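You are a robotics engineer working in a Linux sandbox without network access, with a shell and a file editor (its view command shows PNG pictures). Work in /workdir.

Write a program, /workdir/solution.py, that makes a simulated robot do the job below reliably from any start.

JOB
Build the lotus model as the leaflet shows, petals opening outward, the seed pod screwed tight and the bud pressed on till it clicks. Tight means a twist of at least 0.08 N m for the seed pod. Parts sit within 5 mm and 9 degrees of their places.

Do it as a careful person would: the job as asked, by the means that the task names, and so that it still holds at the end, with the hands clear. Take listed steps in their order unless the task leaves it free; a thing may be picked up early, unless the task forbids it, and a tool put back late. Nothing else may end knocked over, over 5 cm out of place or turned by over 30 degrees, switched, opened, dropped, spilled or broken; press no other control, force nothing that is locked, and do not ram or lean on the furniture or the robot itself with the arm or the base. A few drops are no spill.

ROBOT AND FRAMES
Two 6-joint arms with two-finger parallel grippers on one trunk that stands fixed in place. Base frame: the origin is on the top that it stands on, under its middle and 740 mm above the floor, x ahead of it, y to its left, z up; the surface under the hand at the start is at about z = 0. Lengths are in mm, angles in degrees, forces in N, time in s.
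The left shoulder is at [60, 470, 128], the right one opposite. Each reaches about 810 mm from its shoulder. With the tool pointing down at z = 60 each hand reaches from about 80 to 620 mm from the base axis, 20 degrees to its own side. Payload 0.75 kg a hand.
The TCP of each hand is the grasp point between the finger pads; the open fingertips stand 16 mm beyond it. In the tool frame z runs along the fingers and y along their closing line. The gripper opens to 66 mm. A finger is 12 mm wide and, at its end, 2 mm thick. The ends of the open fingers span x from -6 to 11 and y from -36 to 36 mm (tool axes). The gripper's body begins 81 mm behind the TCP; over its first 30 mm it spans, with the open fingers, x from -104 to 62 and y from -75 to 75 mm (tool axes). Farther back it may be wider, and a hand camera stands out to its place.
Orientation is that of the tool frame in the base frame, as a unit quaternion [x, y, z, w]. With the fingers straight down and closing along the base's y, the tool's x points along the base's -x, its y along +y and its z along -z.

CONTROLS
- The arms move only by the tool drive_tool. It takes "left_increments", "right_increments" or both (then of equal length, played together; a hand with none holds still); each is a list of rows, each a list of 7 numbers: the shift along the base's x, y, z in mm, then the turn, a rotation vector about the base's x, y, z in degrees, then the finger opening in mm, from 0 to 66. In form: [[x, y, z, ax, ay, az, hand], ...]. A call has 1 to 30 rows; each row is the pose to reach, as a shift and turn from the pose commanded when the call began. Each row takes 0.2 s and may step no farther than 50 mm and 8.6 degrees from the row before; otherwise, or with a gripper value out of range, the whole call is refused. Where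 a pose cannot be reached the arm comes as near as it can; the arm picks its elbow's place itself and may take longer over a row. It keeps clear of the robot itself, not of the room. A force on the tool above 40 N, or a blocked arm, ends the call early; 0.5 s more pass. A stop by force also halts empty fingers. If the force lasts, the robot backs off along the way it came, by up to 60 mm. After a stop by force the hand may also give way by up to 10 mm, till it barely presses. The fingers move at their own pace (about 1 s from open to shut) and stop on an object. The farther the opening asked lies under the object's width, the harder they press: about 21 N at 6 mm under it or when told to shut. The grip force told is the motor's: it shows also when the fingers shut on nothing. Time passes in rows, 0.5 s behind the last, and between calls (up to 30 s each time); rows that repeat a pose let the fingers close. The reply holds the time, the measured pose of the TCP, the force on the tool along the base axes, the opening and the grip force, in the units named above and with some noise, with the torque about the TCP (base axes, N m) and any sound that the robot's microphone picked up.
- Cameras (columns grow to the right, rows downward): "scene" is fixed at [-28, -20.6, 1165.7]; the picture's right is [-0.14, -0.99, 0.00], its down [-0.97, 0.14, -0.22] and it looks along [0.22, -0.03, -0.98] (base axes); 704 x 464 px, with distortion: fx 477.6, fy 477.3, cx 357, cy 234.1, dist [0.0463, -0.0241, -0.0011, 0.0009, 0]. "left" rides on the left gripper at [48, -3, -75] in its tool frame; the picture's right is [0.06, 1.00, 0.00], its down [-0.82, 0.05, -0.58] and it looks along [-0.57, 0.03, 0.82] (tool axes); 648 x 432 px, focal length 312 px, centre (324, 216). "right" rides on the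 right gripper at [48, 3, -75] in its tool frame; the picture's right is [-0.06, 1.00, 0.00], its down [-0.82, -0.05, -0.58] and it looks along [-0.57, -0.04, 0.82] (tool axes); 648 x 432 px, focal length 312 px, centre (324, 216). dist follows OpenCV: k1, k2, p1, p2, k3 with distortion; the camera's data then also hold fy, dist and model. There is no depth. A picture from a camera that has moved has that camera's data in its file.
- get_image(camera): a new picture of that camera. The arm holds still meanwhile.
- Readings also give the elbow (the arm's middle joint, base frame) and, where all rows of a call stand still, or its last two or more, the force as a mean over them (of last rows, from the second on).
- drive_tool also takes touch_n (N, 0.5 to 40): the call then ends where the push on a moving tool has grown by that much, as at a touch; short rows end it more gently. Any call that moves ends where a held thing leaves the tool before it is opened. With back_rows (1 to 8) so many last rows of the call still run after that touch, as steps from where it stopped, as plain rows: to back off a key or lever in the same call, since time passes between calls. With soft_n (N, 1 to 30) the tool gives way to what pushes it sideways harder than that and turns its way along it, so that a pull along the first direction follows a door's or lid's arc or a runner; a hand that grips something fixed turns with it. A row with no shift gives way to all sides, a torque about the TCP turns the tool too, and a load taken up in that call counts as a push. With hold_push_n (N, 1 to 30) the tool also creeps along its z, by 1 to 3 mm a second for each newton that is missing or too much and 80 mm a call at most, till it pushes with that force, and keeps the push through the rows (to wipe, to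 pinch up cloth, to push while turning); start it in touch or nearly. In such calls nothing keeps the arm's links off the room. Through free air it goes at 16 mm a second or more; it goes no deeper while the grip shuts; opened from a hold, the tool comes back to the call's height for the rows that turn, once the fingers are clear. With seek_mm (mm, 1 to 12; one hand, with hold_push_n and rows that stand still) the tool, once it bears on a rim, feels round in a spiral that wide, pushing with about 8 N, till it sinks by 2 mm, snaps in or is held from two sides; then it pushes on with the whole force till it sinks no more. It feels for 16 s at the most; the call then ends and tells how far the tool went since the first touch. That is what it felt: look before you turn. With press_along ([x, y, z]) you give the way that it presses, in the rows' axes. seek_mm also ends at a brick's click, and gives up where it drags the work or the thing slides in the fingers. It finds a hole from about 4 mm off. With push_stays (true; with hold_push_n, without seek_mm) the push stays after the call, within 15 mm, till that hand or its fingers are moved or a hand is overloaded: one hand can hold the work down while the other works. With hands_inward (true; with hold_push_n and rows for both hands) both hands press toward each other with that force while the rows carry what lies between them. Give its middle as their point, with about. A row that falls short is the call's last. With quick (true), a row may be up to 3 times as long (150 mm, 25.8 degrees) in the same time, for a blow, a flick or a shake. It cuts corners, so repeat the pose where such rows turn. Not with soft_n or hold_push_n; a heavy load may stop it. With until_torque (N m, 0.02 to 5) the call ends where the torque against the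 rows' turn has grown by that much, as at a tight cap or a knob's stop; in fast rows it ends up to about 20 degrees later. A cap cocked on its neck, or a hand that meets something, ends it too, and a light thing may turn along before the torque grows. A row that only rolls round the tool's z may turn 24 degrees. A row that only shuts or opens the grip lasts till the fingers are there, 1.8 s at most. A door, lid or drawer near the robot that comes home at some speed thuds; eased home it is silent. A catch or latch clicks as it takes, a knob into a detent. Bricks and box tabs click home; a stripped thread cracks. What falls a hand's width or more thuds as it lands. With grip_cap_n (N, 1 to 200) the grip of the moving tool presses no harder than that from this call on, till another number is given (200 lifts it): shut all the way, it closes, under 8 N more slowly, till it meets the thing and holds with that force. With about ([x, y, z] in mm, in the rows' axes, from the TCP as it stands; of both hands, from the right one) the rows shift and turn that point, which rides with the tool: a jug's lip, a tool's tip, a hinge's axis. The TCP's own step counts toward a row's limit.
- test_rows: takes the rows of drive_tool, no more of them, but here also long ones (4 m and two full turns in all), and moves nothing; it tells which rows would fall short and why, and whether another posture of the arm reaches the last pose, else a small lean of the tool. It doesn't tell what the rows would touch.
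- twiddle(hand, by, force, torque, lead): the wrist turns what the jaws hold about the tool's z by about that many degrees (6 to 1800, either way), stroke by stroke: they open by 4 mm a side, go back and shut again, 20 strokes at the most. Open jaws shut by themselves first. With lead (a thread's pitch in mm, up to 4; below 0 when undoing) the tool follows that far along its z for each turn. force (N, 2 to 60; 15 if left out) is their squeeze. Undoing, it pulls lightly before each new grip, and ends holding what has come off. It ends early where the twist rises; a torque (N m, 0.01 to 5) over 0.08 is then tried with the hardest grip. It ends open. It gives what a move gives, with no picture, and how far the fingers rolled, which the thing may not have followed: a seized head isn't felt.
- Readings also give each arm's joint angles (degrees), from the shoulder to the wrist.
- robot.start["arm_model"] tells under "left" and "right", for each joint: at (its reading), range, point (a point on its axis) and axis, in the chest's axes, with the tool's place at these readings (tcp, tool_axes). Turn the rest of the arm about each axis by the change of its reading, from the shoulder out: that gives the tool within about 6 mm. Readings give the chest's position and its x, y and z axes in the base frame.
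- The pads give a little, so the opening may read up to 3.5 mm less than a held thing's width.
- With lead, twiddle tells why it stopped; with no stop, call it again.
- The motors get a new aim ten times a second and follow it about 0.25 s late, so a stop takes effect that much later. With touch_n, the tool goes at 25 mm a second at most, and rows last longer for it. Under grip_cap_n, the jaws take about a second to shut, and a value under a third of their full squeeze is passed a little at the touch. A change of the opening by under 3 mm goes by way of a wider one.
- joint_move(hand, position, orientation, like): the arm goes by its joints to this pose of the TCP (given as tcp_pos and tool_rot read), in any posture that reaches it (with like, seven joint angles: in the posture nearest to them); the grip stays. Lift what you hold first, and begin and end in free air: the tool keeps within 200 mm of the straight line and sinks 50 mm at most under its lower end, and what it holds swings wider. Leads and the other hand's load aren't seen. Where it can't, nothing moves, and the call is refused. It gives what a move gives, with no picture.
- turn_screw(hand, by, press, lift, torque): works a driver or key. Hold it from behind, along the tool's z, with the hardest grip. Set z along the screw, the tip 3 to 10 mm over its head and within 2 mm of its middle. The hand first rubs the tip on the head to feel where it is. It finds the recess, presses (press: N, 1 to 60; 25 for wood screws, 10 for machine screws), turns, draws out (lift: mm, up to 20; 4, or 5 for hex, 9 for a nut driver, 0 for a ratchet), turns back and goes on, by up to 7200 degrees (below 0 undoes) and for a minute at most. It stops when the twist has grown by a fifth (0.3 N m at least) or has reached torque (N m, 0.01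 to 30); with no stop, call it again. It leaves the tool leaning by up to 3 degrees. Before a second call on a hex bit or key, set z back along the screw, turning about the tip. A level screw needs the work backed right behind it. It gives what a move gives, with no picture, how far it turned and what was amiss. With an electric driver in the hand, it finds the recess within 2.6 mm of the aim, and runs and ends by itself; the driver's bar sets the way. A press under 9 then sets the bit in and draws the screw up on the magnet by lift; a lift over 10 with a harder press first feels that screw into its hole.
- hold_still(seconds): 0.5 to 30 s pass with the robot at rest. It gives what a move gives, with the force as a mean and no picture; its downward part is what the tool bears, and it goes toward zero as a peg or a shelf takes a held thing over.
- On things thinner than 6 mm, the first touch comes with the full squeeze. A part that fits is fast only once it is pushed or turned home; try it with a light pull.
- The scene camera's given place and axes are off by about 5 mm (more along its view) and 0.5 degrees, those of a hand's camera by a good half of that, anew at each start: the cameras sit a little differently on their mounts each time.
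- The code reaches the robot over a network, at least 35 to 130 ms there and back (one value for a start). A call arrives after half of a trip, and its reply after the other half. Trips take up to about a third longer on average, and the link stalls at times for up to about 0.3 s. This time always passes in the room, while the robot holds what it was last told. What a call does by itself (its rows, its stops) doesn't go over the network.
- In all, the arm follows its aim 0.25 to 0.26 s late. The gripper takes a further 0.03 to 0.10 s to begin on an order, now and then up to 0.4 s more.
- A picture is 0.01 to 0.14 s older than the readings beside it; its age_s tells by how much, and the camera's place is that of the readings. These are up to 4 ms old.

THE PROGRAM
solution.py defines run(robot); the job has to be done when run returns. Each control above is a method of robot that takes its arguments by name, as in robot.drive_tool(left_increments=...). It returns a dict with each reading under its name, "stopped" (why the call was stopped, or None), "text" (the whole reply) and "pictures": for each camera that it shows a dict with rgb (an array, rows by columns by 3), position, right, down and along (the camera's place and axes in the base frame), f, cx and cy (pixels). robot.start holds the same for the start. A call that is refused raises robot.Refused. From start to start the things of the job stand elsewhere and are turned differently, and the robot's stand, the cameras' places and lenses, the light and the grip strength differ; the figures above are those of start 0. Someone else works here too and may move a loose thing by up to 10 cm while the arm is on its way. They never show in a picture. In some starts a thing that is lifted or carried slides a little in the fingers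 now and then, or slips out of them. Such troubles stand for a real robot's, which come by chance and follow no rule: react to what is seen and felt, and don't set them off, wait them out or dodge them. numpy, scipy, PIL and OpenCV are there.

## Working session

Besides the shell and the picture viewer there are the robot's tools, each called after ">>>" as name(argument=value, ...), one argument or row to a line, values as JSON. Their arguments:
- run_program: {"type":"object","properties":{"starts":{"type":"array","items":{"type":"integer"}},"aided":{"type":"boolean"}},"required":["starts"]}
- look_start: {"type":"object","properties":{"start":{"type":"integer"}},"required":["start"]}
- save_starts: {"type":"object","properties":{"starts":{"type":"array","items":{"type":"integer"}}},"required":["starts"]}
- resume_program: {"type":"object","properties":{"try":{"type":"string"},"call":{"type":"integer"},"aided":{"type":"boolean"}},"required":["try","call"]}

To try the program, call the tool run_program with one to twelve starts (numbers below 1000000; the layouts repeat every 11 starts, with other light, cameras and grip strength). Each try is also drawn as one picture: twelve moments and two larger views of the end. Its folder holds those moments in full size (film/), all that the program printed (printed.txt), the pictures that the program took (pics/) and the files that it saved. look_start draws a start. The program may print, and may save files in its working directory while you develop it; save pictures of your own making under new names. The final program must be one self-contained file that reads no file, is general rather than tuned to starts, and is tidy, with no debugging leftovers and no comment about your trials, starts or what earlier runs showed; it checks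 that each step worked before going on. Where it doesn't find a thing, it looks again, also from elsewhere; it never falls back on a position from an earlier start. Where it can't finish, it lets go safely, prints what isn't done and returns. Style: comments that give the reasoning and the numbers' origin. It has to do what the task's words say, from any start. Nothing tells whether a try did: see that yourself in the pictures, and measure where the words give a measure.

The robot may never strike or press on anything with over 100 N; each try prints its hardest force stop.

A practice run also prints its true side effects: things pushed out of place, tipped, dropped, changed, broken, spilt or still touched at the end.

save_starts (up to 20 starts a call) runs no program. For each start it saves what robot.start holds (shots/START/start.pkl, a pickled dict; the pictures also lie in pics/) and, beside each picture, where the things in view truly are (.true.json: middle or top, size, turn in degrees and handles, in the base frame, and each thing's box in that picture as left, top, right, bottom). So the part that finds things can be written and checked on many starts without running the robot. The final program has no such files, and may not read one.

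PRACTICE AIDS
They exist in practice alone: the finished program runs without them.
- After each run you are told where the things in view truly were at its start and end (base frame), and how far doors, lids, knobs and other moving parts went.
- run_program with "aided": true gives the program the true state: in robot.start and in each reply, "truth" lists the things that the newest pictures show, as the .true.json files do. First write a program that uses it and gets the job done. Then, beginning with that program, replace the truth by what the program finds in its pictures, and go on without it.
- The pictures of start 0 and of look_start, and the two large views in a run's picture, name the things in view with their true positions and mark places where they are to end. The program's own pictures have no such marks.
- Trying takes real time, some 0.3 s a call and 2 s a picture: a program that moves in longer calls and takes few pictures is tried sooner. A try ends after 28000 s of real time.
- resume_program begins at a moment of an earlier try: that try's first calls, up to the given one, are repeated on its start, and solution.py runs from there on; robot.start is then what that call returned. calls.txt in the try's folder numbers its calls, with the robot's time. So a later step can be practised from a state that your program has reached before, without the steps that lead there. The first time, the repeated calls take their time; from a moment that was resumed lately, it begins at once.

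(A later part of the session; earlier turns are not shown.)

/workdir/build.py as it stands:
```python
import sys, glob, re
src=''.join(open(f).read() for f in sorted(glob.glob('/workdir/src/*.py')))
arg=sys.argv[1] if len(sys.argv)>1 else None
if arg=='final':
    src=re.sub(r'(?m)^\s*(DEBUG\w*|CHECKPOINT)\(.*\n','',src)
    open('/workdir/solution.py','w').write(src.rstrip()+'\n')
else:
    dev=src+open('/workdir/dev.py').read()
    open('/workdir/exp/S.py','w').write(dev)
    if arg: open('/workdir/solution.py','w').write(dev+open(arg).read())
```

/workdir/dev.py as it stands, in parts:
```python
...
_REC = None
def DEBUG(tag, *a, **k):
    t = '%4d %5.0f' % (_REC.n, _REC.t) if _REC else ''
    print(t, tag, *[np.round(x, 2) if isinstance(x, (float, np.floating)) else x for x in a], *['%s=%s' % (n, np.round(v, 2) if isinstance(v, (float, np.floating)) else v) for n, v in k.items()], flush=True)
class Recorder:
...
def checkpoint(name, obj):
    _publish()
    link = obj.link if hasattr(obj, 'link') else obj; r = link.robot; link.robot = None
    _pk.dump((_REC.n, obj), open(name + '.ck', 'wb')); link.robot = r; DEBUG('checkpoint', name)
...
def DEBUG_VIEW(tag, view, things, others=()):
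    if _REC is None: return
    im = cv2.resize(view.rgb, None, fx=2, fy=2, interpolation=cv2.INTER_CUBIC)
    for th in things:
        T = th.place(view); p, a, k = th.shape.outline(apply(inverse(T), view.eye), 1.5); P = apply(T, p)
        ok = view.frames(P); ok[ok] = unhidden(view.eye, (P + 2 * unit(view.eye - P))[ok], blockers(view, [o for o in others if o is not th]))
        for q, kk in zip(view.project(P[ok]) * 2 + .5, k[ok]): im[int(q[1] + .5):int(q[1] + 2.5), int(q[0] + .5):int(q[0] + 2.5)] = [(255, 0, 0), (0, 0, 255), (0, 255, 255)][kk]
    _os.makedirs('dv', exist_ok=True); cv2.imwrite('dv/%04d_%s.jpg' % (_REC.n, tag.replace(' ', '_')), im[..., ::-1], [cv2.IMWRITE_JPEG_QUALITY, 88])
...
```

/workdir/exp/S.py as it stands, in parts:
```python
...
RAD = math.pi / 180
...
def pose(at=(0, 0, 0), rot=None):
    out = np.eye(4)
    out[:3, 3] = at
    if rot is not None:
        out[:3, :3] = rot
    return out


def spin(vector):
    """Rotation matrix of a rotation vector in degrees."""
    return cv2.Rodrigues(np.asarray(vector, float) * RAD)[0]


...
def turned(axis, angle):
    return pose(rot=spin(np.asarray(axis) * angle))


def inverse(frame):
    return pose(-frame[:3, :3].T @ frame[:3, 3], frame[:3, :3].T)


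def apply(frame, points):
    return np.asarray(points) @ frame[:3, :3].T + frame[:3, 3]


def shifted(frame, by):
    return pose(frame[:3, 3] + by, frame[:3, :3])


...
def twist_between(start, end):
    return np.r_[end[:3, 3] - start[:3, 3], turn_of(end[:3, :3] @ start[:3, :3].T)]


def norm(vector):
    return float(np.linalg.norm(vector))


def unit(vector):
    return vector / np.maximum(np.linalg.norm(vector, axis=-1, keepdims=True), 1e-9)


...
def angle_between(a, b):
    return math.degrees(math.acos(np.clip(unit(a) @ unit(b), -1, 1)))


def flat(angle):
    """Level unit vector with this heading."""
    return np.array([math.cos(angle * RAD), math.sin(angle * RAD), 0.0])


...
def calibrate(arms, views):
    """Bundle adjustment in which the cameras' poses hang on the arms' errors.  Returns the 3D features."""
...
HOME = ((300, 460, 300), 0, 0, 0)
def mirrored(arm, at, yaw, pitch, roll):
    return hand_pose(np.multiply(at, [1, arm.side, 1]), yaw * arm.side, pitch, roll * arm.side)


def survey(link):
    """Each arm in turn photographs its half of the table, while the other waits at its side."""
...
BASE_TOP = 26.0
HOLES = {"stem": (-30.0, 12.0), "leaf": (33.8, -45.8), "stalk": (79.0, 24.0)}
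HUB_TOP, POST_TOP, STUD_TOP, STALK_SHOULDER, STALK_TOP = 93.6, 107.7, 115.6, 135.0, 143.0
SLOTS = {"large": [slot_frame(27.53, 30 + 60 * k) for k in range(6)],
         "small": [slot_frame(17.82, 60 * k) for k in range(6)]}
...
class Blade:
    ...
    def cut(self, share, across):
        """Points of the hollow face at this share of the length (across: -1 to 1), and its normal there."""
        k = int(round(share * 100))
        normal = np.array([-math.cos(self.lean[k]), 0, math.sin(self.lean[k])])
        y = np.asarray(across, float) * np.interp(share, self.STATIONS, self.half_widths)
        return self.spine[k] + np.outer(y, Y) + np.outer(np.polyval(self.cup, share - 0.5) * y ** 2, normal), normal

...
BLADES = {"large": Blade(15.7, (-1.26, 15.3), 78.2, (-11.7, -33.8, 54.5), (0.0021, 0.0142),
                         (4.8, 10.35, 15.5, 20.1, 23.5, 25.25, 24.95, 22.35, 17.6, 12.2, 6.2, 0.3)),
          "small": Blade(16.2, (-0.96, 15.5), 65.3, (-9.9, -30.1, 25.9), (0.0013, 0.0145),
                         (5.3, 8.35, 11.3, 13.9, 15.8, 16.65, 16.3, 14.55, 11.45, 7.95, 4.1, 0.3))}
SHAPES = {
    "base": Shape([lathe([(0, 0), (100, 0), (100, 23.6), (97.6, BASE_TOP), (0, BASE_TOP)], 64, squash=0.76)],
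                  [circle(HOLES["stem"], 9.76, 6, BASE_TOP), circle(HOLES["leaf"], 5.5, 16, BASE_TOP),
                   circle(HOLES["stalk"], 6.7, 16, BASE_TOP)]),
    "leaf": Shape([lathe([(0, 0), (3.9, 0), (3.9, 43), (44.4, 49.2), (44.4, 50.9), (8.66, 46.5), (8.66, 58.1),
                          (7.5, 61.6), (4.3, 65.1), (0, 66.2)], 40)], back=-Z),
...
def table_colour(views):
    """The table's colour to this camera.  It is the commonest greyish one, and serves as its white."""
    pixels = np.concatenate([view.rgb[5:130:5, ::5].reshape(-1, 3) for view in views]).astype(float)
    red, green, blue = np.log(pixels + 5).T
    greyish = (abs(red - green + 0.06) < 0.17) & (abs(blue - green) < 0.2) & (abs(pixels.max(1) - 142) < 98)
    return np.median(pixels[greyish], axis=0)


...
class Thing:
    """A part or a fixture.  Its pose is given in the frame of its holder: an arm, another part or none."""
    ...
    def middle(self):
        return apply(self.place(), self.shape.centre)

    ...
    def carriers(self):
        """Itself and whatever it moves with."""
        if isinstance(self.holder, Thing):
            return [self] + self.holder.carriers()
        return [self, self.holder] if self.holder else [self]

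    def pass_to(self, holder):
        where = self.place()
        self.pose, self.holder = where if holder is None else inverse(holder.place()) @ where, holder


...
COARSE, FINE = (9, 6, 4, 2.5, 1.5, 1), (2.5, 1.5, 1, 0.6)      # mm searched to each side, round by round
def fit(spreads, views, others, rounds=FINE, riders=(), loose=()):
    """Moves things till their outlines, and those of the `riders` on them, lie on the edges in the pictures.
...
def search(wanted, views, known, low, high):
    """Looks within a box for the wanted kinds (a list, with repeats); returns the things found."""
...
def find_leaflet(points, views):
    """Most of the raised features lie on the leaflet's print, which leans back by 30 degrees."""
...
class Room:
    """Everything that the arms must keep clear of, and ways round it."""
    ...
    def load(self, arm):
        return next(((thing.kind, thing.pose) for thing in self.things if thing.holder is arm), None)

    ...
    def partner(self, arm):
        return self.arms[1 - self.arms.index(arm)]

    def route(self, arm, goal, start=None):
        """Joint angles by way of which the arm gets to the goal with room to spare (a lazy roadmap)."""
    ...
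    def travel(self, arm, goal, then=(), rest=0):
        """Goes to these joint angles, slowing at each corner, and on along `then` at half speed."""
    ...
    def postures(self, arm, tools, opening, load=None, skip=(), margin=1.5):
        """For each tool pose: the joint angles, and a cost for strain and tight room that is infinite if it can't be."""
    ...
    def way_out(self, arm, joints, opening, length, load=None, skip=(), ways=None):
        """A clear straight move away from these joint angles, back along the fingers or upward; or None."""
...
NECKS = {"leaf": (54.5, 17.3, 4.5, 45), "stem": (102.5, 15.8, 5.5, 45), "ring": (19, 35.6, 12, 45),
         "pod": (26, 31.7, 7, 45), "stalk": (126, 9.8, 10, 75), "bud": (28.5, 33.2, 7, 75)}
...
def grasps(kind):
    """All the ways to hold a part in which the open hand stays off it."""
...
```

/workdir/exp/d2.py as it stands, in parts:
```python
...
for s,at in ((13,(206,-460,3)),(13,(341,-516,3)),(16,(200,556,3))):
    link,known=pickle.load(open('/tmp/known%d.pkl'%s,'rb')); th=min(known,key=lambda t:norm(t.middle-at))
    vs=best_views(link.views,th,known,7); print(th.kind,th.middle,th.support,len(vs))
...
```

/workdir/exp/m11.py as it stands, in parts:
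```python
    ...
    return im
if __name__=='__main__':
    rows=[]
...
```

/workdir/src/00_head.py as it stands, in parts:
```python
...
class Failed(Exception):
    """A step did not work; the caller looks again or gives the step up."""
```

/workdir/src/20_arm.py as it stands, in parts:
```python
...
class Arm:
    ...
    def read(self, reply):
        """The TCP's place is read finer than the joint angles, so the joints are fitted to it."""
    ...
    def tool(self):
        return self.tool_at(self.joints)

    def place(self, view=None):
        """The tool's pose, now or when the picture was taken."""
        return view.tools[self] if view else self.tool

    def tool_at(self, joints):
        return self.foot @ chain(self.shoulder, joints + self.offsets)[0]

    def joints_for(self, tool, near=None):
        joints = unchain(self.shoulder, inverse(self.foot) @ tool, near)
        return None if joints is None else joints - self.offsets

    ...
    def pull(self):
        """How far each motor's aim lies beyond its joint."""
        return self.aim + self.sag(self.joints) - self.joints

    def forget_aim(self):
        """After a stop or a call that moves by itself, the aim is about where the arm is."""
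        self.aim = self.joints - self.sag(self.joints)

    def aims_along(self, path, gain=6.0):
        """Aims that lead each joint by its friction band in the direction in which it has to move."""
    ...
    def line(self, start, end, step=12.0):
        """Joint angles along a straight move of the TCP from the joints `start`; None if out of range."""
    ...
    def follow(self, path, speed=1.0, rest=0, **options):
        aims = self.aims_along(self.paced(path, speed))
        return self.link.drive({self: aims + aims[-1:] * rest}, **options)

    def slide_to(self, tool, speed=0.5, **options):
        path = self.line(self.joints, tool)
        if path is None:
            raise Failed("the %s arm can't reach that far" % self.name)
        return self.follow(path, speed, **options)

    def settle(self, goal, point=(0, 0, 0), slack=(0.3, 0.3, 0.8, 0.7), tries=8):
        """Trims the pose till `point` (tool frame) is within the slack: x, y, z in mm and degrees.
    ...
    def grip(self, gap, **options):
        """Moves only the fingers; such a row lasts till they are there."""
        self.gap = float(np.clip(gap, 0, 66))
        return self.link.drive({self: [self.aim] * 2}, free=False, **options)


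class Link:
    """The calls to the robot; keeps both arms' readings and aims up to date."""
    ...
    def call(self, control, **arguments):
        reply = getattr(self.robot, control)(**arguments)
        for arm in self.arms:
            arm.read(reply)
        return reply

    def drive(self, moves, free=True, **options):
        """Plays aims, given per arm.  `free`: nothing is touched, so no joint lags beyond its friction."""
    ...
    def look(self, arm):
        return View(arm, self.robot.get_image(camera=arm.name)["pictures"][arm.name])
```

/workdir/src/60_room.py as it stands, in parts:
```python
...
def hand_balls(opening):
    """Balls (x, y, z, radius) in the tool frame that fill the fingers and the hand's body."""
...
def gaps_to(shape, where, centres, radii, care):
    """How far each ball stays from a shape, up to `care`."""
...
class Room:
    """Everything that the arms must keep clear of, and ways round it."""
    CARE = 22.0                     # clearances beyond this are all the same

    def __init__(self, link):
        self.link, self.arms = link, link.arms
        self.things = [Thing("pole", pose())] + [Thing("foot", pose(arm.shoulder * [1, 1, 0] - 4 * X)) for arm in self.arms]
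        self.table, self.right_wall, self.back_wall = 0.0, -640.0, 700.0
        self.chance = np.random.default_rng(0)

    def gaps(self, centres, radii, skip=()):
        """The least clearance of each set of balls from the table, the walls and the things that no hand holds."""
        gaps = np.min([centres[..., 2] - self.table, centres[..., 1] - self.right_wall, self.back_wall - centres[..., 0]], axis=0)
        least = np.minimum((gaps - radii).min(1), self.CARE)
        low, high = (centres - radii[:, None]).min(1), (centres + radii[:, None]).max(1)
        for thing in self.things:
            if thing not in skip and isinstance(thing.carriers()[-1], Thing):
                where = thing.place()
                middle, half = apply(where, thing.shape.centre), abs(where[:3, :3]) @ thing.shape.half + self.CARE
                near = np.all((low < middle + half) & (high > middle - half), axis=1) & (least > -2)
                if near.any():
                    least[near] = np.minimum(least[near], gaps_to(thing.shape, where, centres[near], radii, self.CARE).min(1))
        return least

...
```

```bash
cd /workdir && cat > src/80_job.py <<'E'


# ---------------------------------------------------------------- the job

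LOOSE_PARTS = ["ring", "pod", "bud"] + ["large", "small"] * 6
# Each part's joint: what carries it, its seats in that part's frame, and how far it goes in.
JOINTS = {"leaf": ("base", [pose((*HOLES["leaf"], BASE_TOP - 22))], 22),
          "stem": ("base", [pose((*HOLES["stem"], BASE_TOP - 22)) @ turned(Z, 60 * k) for k in range(6)], 22),
          "ring": ("stem", [pose(Z * HUB_TOP)], POST_TOP - HUB_TOP + 9),
          "pod": ("stem", [pose(Z * POST_TOP)], STUD_TOP - POST_TOP + 3),
          "large": ("stem", [slot @ pose(Z * -12) for slot in SLOTS["large"]], 12),
          "small": ("stem", [slot @ pose(Z * -12) for slot in SLOTS["small"]], 12),
          "stalk": ("base", [pose((*HOLES["stalk"], BASE_TOP - 22))], 22),
          "bud": ("stalk", [pose(Z * STALK_SHOULDER)], STALK_TOP - STALK_SHOULDER)}


class Builder:
    def __init__(self, robot):
        self.link = Link(robot)
        self.arms, self.room = self.link.arms, Room(self.link)
        self.things = self.room.things

    def the(self, kind):
        return next((thing for thing in self.things if thing.kind == kind), None)

    def take_stock(self):
        views = survey(self.link)
        points = calibrate(self.arms, views)
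        for arm in self.arms:
            arm.white = table_colour([view for view in views if view.arm is arm])
        self.things.append(find_leaflet(points, views))
        self.things += search(["left tray", "right tray", "base", "leaf", "stem", "stalk"], views, self.things, (0, -680, 0), (660, 680, 150))
        self.things += search(LOOSE_PARTS, views, self.things, (0, -680, 0), (660, 680, 80))
        trays = np.array([thing.pose[:3, 3] for thing in self.things if "tray" in thing.kind])
        self.room.table = trays[:, 2].mean()
        self.room.right_wall, self.room.back_wall = trays[:, 1].min() - 405, trays[:, 0].mean() + 400
        DEBUG('stock', *['%s %s %.2f' % (t.kind, t.middle.round().astype(int).tolist(), t.support) for t in self.things[3:]])

    def park(self, arm):
        home = arm.joints_for(mirrored(arm, *HOME))
        if abs(arm.joints - home)[:3].max() > 8:
            self.room.travel(arm, home)

    def seats(self, kind):
        """The free seats for a kind of part, in its carrier's frame; a round part may be turned as it comes."""
        carrier, seats, _ = JOINTS[kind]
        taken = [thing.pose[:3, 3] for thing in self.things if thing.kind == kind and thing.holder is self.the(carrier)]
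        seats = [seat for seat in seats if all(norm(seat[:2, 3] - at[:2]) > 6 for at in taken)]
        if kind in NECKS and kind != "stem":
            seats = [seat @ turned(Z, yaw) for seat in seats for yaw in range(0, 360, 15)]
        return seats

    def fittings(self, arm, kind, held, width):
        """The seats that this arm can fill with the part held so, as (cost, seat), easiest first."""
        seats, carrier, depth = self.seats(kind), self.the(JOINTS[kind][0]).place(), JOINTS[kind][2]
        tools = [carrier @ seat @ inverse(held) for seat in seats]
        costs = self.room.postures(arm, tools, width + 5, margin=1.0)[1]
        for k in np.flatnonzero(np.isfinite(costs)):
            costs[k] += self.room.postures(arm, [shifted(tools[k], Z * (depth + 12))], width, (kind, held))[1][0] / 2
        return [(costs[k], seats[k]) for k in np.argsort(costs) if np.isfinite(costs[k])]

    def picks(self, arm, thing):
        """The grasps by which this arm can pick the part up, as (cost, grasp), easiest first."""
        found = []
        for opening, group in itertools.groupby(sorted(grasps(thing.kind), key=lambda g: g.opening), lambda g: g.opening):
            group = list(group)
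            costs = self.room.postures(arm, [thing.place() @ grasp.tool for grasp in group], opening, skip=[thing], margin=0.8)[1]
            found += [(cost + grasp.cost, grasp) for cost, grasp in zip(costs, group) if np.isfinite(cost)]
        return sorted(found, key=lambda option: option[0])

    def direct(self, thing):
        """The easiest way to pick a part up and fit it with the same grasp: (cost, arm, grasp), or None."""
        best = None
        for arm in self.arms:
            known = {}
            for cost, grasp in self.picks(arm, thing):
                if best and cost > best[0]:
                    break
                if thing.kind in BLADES and grasp.tool[0, 0] > 0:
                    continue
                key = grasp.name if thing.kind != "stem" else grasp
                if key not in known:
                    known[key] = self.fittings(arm, thing.kind, inverse(grasp.tool), grasp.width)
                if known[key] and (not best or cost + known[key][0][0] < best[0]):
                    joints = arm.joints_for(thing.place() @ grasp.tool)
                    if self.room.way_out(arm, joints, grasp.opening, 50):
                        best = (cost + known[key][0][0], arm, grasp)
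        return best

    def pick(self, arm, thing, grasp):
        room = self.room
        self.park(room.partner(arm))
        arm.gap = max(grasp.opening, 50)
        room.travel(arm, room.way_out(arm, arm.joints_for(thing.place() @ grasp.tool), grasp.opening, 50)[-1], rest=2)
        view, before = self.link.look(arm), thing.pose
        fit({thing: [4, 4, 1.5, 3, 3, 4]}, [view], self.things, COARSE[2:] + (0.6,))
        DEBUG('pick look', thing.kind, grasp.name, moved=twist_between(before, thing.pose), support=thing.support, doubt=thing.doubt)
        DEBUG_VIEW('pick ' + thing.kind, view, [thing], self.things)
        if thing.support < 0.4:
            raise Failed("the %s is not where it was" % thing.kind)
        goal = thing.place() @ grasp.tool
        path = room.way_out(arm, arm.joints_for(goal), grasp.opening, 28)
        arm.gap = grasp.opening
        arm.follow(path[::-1], 0.4)
        arm.settle(goal @ pose(inverse(goal)[:3, :3] @ (arm.tool_at(path[0]) - goal)[:3, 3]), slack=(1.2, 1.2, 2.5, 1.5))
        arm.slide_to(goal, 0.2)
        ok = arm.settle(goal, (3, 0, 12), slack=(0.7, 0.7, 0.9, 1.5), tries=4)
        arm.grip(0)
        DEBUG('gripped', ok, twist_between(goal, arm.tool), opening=arm.opening, width=grasp.width)
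        thing.pass_to(arm)
        arm.slide_to(shifted(arm.tool, Z * 40), 0.3, rest=2)
        view, before = self.link.look(arm), thing.pose
        fit({thing: [2, 2, 2, 5, 8, 5]}, [view], self.things, COARSE[1:] + (0.6,))
        DEBUG('in hand', moved=twist_between(before, thing.pose), support=thing.support, opening=arm.opening, doubt=thing.doubt)
        DEBUG_VIEW('held ' + thing.kind, view, [thing], self.things)
E
cat > exp/e7.py <<'E'
def insert_probe(b, arm, thing):
    room, link = b.room, b.link; kind = thing.kind
    carrier = b.the(JOINTS[kind][0]); depth = JOINTS[kind][2]; base = b.the('base')
    opts = b.fittings(arm, kind, thing.pose, arm.opening)
    if not opts: raise Failed('no seat')
    seat = opts[0][1]; views = []
    goal = lambda up: shifted(carrier.place() @ seat, Z * up) @ inverse(thing.pose)
    tip = thing.pose[:3, 3]
    for up in (depth + 22, depth + 4):
        if not views: room.travel(arm, arm.joints_for(goal(up)), rest=2)
        else:
            arm.slide_to(goal(up), 0.2); n = _REC.n; ok = arm.settle(goal(up), tip, (0.5, 0.5, 1, 1)); DEBUG('  settle', ok, _REC.n - n)
        views.append(link.look(arm)); a, c = thing.pose, carrier.place()
        top = carrier.carriers()[-1]
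        fit({thing: [1, 1, 1, 2, 2, 2], carrier: [2, 2, 0.7, 0.3, 0.3, 2]}, views, b.things, COARSE[2:] + (0.6,))
        DEBUG('  hover', up, held=twist_between(a, thing.pose), sup=thing.support, car=twist_between(c, carrier.place()), csup=carrier.support)
        DEBUG_VIEW('hover ' + kind, views[-1], [thing, carrier], b.things)
    n = _REC.n; ok = arm.settle(goal(depth + 2.5), thing.pose[:3, 3], (0.3, 0.3, 0.8, 1)); DEBUG('  settle', ok, _REC.n - n)
    def state(tag):
        e = twist_between(carrier.place() @ seat, thing.place()); DEBUG('    ' + tag, e[:3] @ (carrier.place() @ seat)[:3, :3], e[3:].round(1), 'F', arm.force, 'pull', arm.pull(), 'op', arm.opening); return e
    state('start'); stall = 0; z = depth + 2.5
    for k in range(14):
        z -= 3
        aims = arm.aims_along([arm.joints_for(goal(z))], gain=12.0); r = link.drive({arm: [(arm.aim + aims[0]) / 2, aims[0]]}, free=False)
        e = state('z %.0f' % z)
        if e[2] - z > (9 if kind in BLADES else 5 if kind == 'pod' else 16) or r['stopped']: break
    v = link.look(arm); a = thing.pose; fit({thing: [2, 2, 2, 5, 5, 5], carrier: [1, 1, 0.5, 0.3, 0.3, 1]}, [v], b.things, COARSE[2:] + (0.6,))
    DEBUG('  pressed', held=twist_between(a, thing.pose), sup=thing.support); DEBUG_VIEW('pressed ' + kind, v, [thing, carrier], b.things); state('seen')
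    if kind == 'pod' and angle_between(arm.tool[:3, 2], -Z) < 5:
        r = link.call('twiddle', hand=arm.name, by=1800, force=15, torque=0.12, lead=1.0); arm.forget_aim(); DEBUG('twiddle', r['text'][-700:]); state('twiddled')
    thing.pass_to(carrier); w = arm.opening if kind != 'pod' else 32
    arm.forget_aim(); link.drive({arm: [arm.aim]}); arm.grip(w + 8)
    path = room.way_out(arm, arm.joints, arm.opening, 45) or arm.line(arm.joints, arm.tool @ pose(Z * -45)); arm.follow(path, 0.3, rest=2)
    v = link.look(arm); fit({thing: [2, 2, 3, 5, 5, 5], carrier: [1, 1, 0.5, 0.3, 0.3, 1]}, [v], b.things, COARSE[1:] + (0.6,))
    DEBUG_VIEW('left ' + kind, v, [thing, carrier], b.things); state('left sup %.2f' % thing.support)

def run(robot):
    robot = Recorder(robot); b = Builder(robot); b.take_stock(); checkpoint('stock', b)
    for kind in ['leaf', 'stem', 'ring', 'pod'] + ['large'] * 3 + ['small'] * 2 + ['stalk', 'bud']:
        if JOINTS[kind][0] != 'base' and b.the(JOINTS[kind][0]).holder is None: continue
        plans = [(b.direct(t), t) for t in b.things if t.kind == kind and t.holder is None and not hasattr(t, 'bad')]
        plans = [p for p in plans if p[0]]
        if not plans: DEBUG('NO PLAN', kind); continue
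        (cost, arm, grasp), thing = min(plans, key=lambda p: p[0][0]); DEBUG('=====', kind, arm.name, cost)
        try:
            b.pick(arm, thing, grasp); insert_probe(b, arm, thing)
        except Exception:
            _tb.print_exc(file=_sys.stdout); thing.bad = 1
            if thing.holder is arm: return
        checkpoint('after_%s%d' % (kind, robot.n), b)
    for arm in b.arms: b.park(arm)
E
python3 build.py exp/e7.py; cd exp; export OMP_NUM_THREADS=1 OPENBLAS_NUM_THREADS=1; cat > d3.py <<'E'
from g4 import *
import time,S
S.DEBUG=lambda *a,**k:0
def builder(s):
    link,known=pickle.load(open('/tmp/known%d.pkl'%s,'rb'))
    b=Builder.__new__(Builder); b.link=link; b.arms=link.arms; b.room=Room(link); b.things=b.room.things
    for t in known: b.things.append(Thing(t.kind,t.pose))
    trays=np.array([t.pose[:3,3] for t in b.things if 'tray' in t.kind]); b.room.table=trays[:,2].mean(); b.room.right_wall,b.room.back_wall=trays[:,1].min()-405,trays[:,0].mean()+400
    for a in b.arms: a.joints=a.joints_for(mirrored(a,*HOME))
    return b
if __name__=='__main__':
  for s in map(int,sys.argv[1:]):
    b=builder(s); out=[]; t0=time.process_time()
    for kind in ['leaf','stem','ring','pod']+['large']*6+['small']*6+['stalk','bud']:
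        ts=[t for t in b.things if t.kind==kind and t.holder is None]
        if not ts: continue
        plans=[(b.direct(t),t) for t in ts]; plans=[p for p in plans if p[0]]; car=b.the(JOINTS[kind][0])
        if plans:
            (c,arm,g),t=min(plans,key=lambda p:p[0][0]); seat=b.fittings(arm,kind,inverse(g.tool),g.width)[0][1]; out.append('%s %s %s %.1f'%(kind,arm.name[0],g.name.replace('across ','').replace('round ',''),c))
            if kind=='leaf': t1=time.process_time(); r=b.room.route(arm,b.room.way_out(arm,arm.joints_for(t.place()@g.tool),g.opening,50)[-1]); out.append('route %d %.2fs'%(len(r),time.process_time()-t1))
        else: t=ts[0]; seat=b.seats(kind)[0]; out.append('%s NONE(%d,%d)'%(kind,*[len(b.picks(a,t)) for a in b.arms]))
        t.holder,t.pose=car,seat
    print('L',s%11,'%.0fs'%(time.process_time()-t0),'; '.join(out))
E
(python3 d3.py 11 14 > /tmp/o1 2>&1 &  python3 d3.py 16 13 > /tmp/o2 2>&1; wait); cat /tmp/o1 /tmp/o2
```

```text
L 0 4s leaf r -15 0.2; route 1 0.01s; stem l 15 0.3; ring r 0 0.0; pod r 0 0.0; large l 0.55 1 0 4 0.4; large l 0.65 1 0 4 1.6; large l 0.65 1 0 4 2.8; large NONE(46,0); large NONE(0,0); large NONE(33,0); small NONE(0,0); small NONE(0,0); small NONE(0,19); small NONE(0,0); small NONE(0,0); small NONE(0,0); stalk r 0 0.0; bud l -45 4.2
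L 3 4s leaf r 0 0.0; route 2 0.02s; stem l 0 0.0; ring r 15 0.4; pod NONE(0,0); large l 0.55 1 15 7 0.1; large l 0.55 1 0 4 0.4; large l 0.55 1 0 4 0.5; large l 0.65 1 0 4 1.0; large l 0.65 1 0 4 1.7; large NONE(4,0); small NONE(0,0); small NONE(0,22); small NONE(0,0); small NONE(0,0); small NONE(0,34); small NONE(0,0); stalk r 0 0.0; bud r 0 0.0
L 5 5s leaf l 30 1.5; route 1 0.02s; stem l 0 0.0; ring r -30 0.8; pod l 0 0.0; large l 0.55 1 0 7 0.0; large l 0.55 1 -15 7 0.2; large l 0.65 1 0 4 1.3; large l 0.65 1 0 4 1.8; large l 0.65 1 25 7 2.4; small NONE(0,19); small NONE(0,0); small NONE(20,20); small NONE(0,33); small NONE(9,0); small NONE(0,39); stalk r 15 0.2; bud r 15 0.3
L 2 3s leaf r 0 0.0; route 2 0.02s; stem l 0 0.0; ring r 0 0.3; pod l 0 0.1; large l 0.55 1 0 7 0.3; large l 0.55 1 15 4 1.0; large l 0.55 1 15 4 1.1; large l 0.65 1 0 4 1.3; large l 0.65 1 0 4 4.2; large NONE(22,0); small NONE(0,0); small NONE(0,0); small NONE(0,18); small NONE(0,0); small NONE(0,0); small NONE(0,8); stalk r 0 0.0; bud r 0 0.0
```

```bash
cd /workdir/exp; export OMP_NUM_THREADS=1 OPENBLAS_NUM_THREADS=1; python3 - <<'E'
from g4 import *
for k,t in (('large',42),('small',67),('small',-113),('large',-138)):
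    R=spin(Y*t); z0=(SHAPES[k].corners@R.T)[...,2].min(); print(k,t,'tab',(R@[0,0,0])[2]-z0,'knee',(R@[0,0,16])[2]-z0,'tip',(R@BLADES[k].spine[-1])[2]-z0)
    for s in (.35,.45,.55,.65,.75):
        rim,n=BLADES[k].cut(s,[1]); print('   ',s,'rim mid height %.1f'%((R@(rim[0]-n*1.2))[2]-z0),'normal',R@n,'width',2*rim[0,1].round(1))
E
```

```text
large 42 tab 1.1375220308100589 knee 13.027839238448367 tip 5.689277816851374
    0.35 rim mid height 11.0 normal [0.2  0.   0.98] width 43.6
    0.45 rim mid height 11.5 normal [0.14 0.   0.99] width 48.8
    0.55 rim mid height 11.2 normal [0.08 0.   1.  ] width 50.2
    0.65 rim mid height 9.9 normal [0.02 0.   1.  ] width 47.2
    0.75 rim mid height 7.8 normal [-0.05  0.    1.  ] width 40.0
small 67 tab 1.5648582508691486 knee 7.816556306697528 tip 5.989814818213558
    0.35 rim mid height 5.8 normal [0.13 0.   0.99] width 29.6
    0.45 rim mid height 5.8 normal [0.08 0.   1.  ] width 32.4
    0.55 rim mid height 5.6 normal [0.02 0.   1.  ] width 33.0
    0.65 rim mid height 5.2 normal [-0.03  0.    1.  ] width 30.8
    0.75 rim mid height 4.6 normal [-0.09  0.    1.  ] width 26.0
small -113 tab 7.894702532395383 knee 1.643004476567003 tip 3.4697459650509623
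    0.35 rim mid height 3.6 normal [-0.13  0.   -0.99] width 29.6
    0.45 rim mid height 3.7 normal [-0.08  0.   -1.  ] width 32.4
    0.55 rim mid height 3.8 normal [-0.02  0.   -1.  ] width 33.0
    0.65 rim mid height 4.3 normal [ 0.03  0.   -1.  ] width 30.8
    0.75 rim mid height 4.9 normal [ 0.09  0.   -1.  ] width 26.0
large -138 tab 12.804895790805144 knee 0.9145785831668398 tip 8.25314000476385
    0.35 rim mid height 3.0 normal [-0.2   0.   -0.98] width 43.6
    0.45 rim mid height 2.5 normal [-0.14  0.   -0.99] width 48.8
    0.55 rim mid height 2.7 normal [-0.08  0.   -1.  ] width 50.2
    0.65 rim mid height 4.0 normal [-0.02  0.   -1.  ] width 47.2
    0.75 rim mid height 6.2 normal [ 0.05  0.   -1.  ] width 40.0
```

```bash
cd /workdir && cat > src/70_grasps.py <<'E'


# ---------------------------------------------------------------- ways to hold a part

class Grasp:
    """The tool's pose in a part's frame, with the part's width there and the opening to come in with."""

    def __init__(self, name, point, along, closing, down, bite, width, spare, cost):
        rot = np.c_[np.cross(closing, along), closing, along]
        down = down @ rot
        # The fingertips end at z = 16 and span x = -2 to 8.2; their leading corner passes the point by `bite`.
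        lead = np.clip(down[0] / 0.2, -1, 1)
        inward = np.array([-0.6 * lead, 0, -0.8])
        self.tool = pose(point, rot) @ pose(inward * bite / (inward @ down) - [3.1 + 5.1 * lead, 0, 16])
        self.name, self.width, self.opening, self.cost = name, width, min(66.0, width + 2 * spare), cost


# Where a turned part is held: the height on it, its width there, the bite and the steepest lean of the tool.
NECKS = {"leaf": (54.5, 17.3, 5, 45), "stem": (102.5, 15.8, 6, 45), "ring": (19, 35.6, 12, 45),
         "pod": (26, 31.7, 8, 45), "stalk": (126, 9.8, 10, 75), "bud": (28.5, 33.2, 8, 75)}


def round_grasps(kind):
    height, width, bite, steepest = NECKS[kind]
    for lean, yaw in itertools.product(range(-steepest, steepest + 1, 15), range(0, 360, 15)):
        along = flat(yaw) * math.sin(lean * RAD) - Z * math.cos(lean * RAD)
        yield Grasp("round %d" % lean, Z * height, along, flat(yaw + 90), unit(along - Z), bite, width, 6.5, (lean / 35) ** 2)


def blade_grasps(kind):
    """A petal is held across its width, as it can be when it lies, or flat by its thickness near the tip."""
    blade = BLADES[kind]
    for share, side in itertools.product((0.45, 0.55, 0.65), (1, -1)):
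        rim, normal = blade.cut(share, [1])
        middle, tipward = rim[0] * [1, 0, 1] - normal * blade.THICK / 2, np.cross(Y, normal)
        for lean, face, bite in itertools.product((-45, -30, -15, 0, 15, 25, 35, 45), (1, -1), (3.2, 4.8, 8.5)):
            along = -face * normal * math.cos(lean * RAD) - tipward * math.sin(lean * RAD)
            yield Grasp("across %.2f %d %d %d %.0f" % (share, side, lean, face, bite), middle, along, side * Y, -face * normal, bite,
                        2 * rim[0, 1], 6.5, (lean / 40) ** 2 + 10 / bite - 1 + 5 * abs(share - 0.55))
    face, normal = blade.cut(0.7, [0])
    for lean, side in itertools.product(range(-60, 61, 15), (1, -1)):
        along = Y * math.sin(lean * RAD) - np.cross(Y, normal) * math.cos(lean * RAD)
        yield Grasp("flat %d %d" % (side, lean), face[0] - normal * blade.THICK / 2, along, side * normal, along, 6, 3, 7, (lean / 50) ** 2)


@functools.lru_cache(None)
def grasps(kind):
    """All the ways to hold a part in which the open hand stays off it."""
    kept = []
    for grasp in round_grasps(kind) if kind in NECKS else blade_grasps(kind):
        balls = hand_balls(round(grasp.opening))
        if gaps_to(SHAPES[kind], np.eye(4), apply(grasp.tool, balls[:, :3]), balls[:, 3], 5).min() > 0.8:
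            kept.append(grasp)
    return kept
E
python3 - <<'E'
s=open('/workdir/src/60_room.py').read()
s=s.replace('''        gaps = np.min([centres[..., 2] - self.table,''','''        gaps = np.min([centres[..., 2] - self.table + self.GRAZE,''')
s=s.replace('''                where = thing.place()
                middle''','''                where = shifted(thing.place(), -Z * self.GRAZE * ("tray" in thing.kind))
                middle''')
s=s.replace('''are all the same
''','''are all the same
    GRAZE = 2.5                     # the fingertips may graze what a petal lies on: its rim is only 3 to 11 mm up
''')
open('/workdir/src/60_room.py','w').write(s)
s=open('/workdir/src/80_job.py').read()
s=s.replace("if thing.kind in BLADES and grasp.tool[0, 0] > 0:","if thing.kind in BLADES and grasp.tool[1, 1] < 0:")
open('/workdir/src/80_job.py','w').write(s)
E
python3 build.py exp/e7.py; cd exp; export OMP_NUM_THREADS=1 OPENBLAS_NUM_THREADS=1; (python3 d3.py 11 14 > /tmp/o1 2>&1 &  python3 d3.py 16 13 > /tmp/o2 2>&1; wait); cat /tmp/o1 /tmp/o2; python3 - <<'E'
from g4 import *
import collections
for k in NECKS: print(k,dict(collections.Counter(x.name for x in grasps(k))))
for k in BLADES: print([x.name for x in grasps(k) if 'flat' in x.name])
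E
```

```text
L 0 7s leaf r -15 0.2; route 1 0.01s; stem l 15 0.3; ring r 0 0.0; pod r 0 0.0; large l 0.55 1 -15 1 8 0.4; large l 0.55 1 -15 1 8 0.6; large l 0.65 1 0 1 5 1.6; large l 0.65 1 45 1 3 7.2; large NONE(0,0); large NONE(46,0); small NONE(0,0); small NONE(0,81); small NONE(0,54); small NONE(0,69); small NONE(0,19); small NONE(0,0); stalk r 0 0.0; bud r 60 4.1
L 3 5s leaf r 0 0.0; route 2 0.02s; stem l 0 0.0; ring r 15 0.4; pod NONE(0,0); large l 0.55 1 0 1 8 0.3; large l 0.55 1 15 1 8 0.3; large l 0.65 1 15 1 8 1.4; large l 0.65 1 15 1 8 1.4; large l 0.65 1 0 1 8 2.0; large NONE(5,0); small NONE(0,47); small NONE(8,73); small NONE(0,0); small NONE(6,0); small NONE(0,114); small NONE(0,0); stalk r 0 0.0; bud r 0 0.0
L 5 10s leaf l 30 0.7; route 1 0.01s; stem l 0 0.0; ring r 30 0.8; pod l 0 0.0; large l 0.55 1 0 1 8 0.2; large l 0.55 1 0 1 8 0.2; large l 0.55 1 15 1 8 0.9; large l 0.65 1 0 1 5 2.0; large l 0.65 1 25 1 8 2.6; small NONE(0,94); small NONE(0,8); small NONE(53,53); small NONE(0,111); small NONE(45,0); small NONE(0,102); stalk r 15 0.2; bud r 15 0.2
L 2 6s leaf r 0 0.0; route 2 0.02s; stem l 0 0.0; ring r 15 0.3; pod l 0 0.1; large l 0.55 1 15 1 8 0.3; large l 0.55 1 15 1 8 0.9; large l 0.55 1 15 1 8 1.2; large l 0.65 1 0 1 5 1.8; large l 0.65 1 0 1 5 3.9; large NONE(34,0); small NONE(0,56); small NONE(0,0); small NONE(0,27); small NONE(0,25); small NONE(0,1); small NONE(0,91); stalk r 0 0.0; bud r 0 0.0
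leaf {'round -45': 24, 'round -30': 24, 'round -15': 24, 'round 0': 24, 'round 15': 24, 'round 30': 24, 'round 45': 24}
stem {'round -45': 24, 'round -30': 24, 'round -15': 24, 'round 0': 24, 'round 15': 24, 'round 30': 24, 'round 45': 24}
ring {'round -45': 24, 'round -30': 24, 'round -15': 24, 'round 0': 24, 'round 15': 24, 'round 30': 24, 'round 45': 24}
pod {'round -45': 24, 'round -30': 24, 'round -15': 24, 'round 0': 24, 'round 15': 24, 'round 30': 24, 'round 45': 24}
stalk {'round -75': 24, 'round -60': 24, 'round -45': 24, 'round -30': 24, 'round -15': 24, 'round 0': 24, 'round 15': 24, 'round 30': 24, 'round 45': 24, 'round 60': 24, 'round 75': 24}
bud {'round -75': 24, 'round -60': 24, 'round -45': 24, 'round -30': 24, 'round -15': 24, 'round 0': 24, 'round 15': 24, 'round 30': 24, 'round 45': 24, 'round 60': 24, 'round 75': 24}
['flat 1 -60', 'flat -1 -60', 'flat 1 -45', 'flat -1 -45', 'flat 1 -30', 'flat -1 -30', 'flat 1 -15', 'flat -1 -15', 'flat 1 0', 'flat -1 0', 'flat 1 15', 'flat -1 15', 'flat 1 30', 'flat -1 30', 'flat 1 45', 'flat -1 45', 'flat 1 60', 'flat -1 60']
['flat 1 -60', 'flat -1 -60', 'flat 1 -45', 'flat -1 -45', 'flat 1 -30', 'flat -1 -30', 'flat 1 -15', 'flat -1 -15', 'flat 1 0', 'flat -1 0', 'flat 1 15', 'flat -1 15', 'flat 1 30', 'flat -1 30', 'flat 1 45', 'flat -1 45', 'flat 1 60', 'flat -1 60']
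```

```bash
cd /workdir; wc -l src/*; ls exp runs
```

```text
   25 src/00_head.py
   75 src/10_geometry.py
  278 src/20_arm.py
  211 src/30_calib.py
  113 src/40_shape.py
   97 src/45_parts.py
  215 src/50_seeing.py
  179 src/55_finding.py
  183 src/60_room.py
   54 src/70_grasps.py
  115 src/80_job.py
 1545 total
exp:
S.py
an1.py
an2.py
an3.py
an4.py
an5.py
an6.py
c1.py
c2.py
c3.py
d1.py
d2.py
d3.py
design.py
dry.py
e1.py
e2.py
e3.py
e4.py
e5.py
e6.py
e7.py
g0.py
g1.py
g2.py
g3.py
g4.py
kin.py
lib0.py
m1.py
m10.py
m11.py
m12.py
m13.py
m14.py
m2.py
m3.py
m4.py
m5.py
m6.py
m7.py
m8.py
m9.py
meas.py
mont.py
p0.py
petal.pkl
px.py
sfm.py
t1.py

runs:
002_start5
003_start0
004_start2
004_start6
004_start9
005_start2
005_start6
006_start0
006_start6
006_start9
007_start0
007_start2
007_start6
008_start0
008_start2
008_start6
009_start11
009_start12
009_start13
009_start14
009_start15
009_start16
009_start17
009_start18
009_start19
009_start20
009_start21
```

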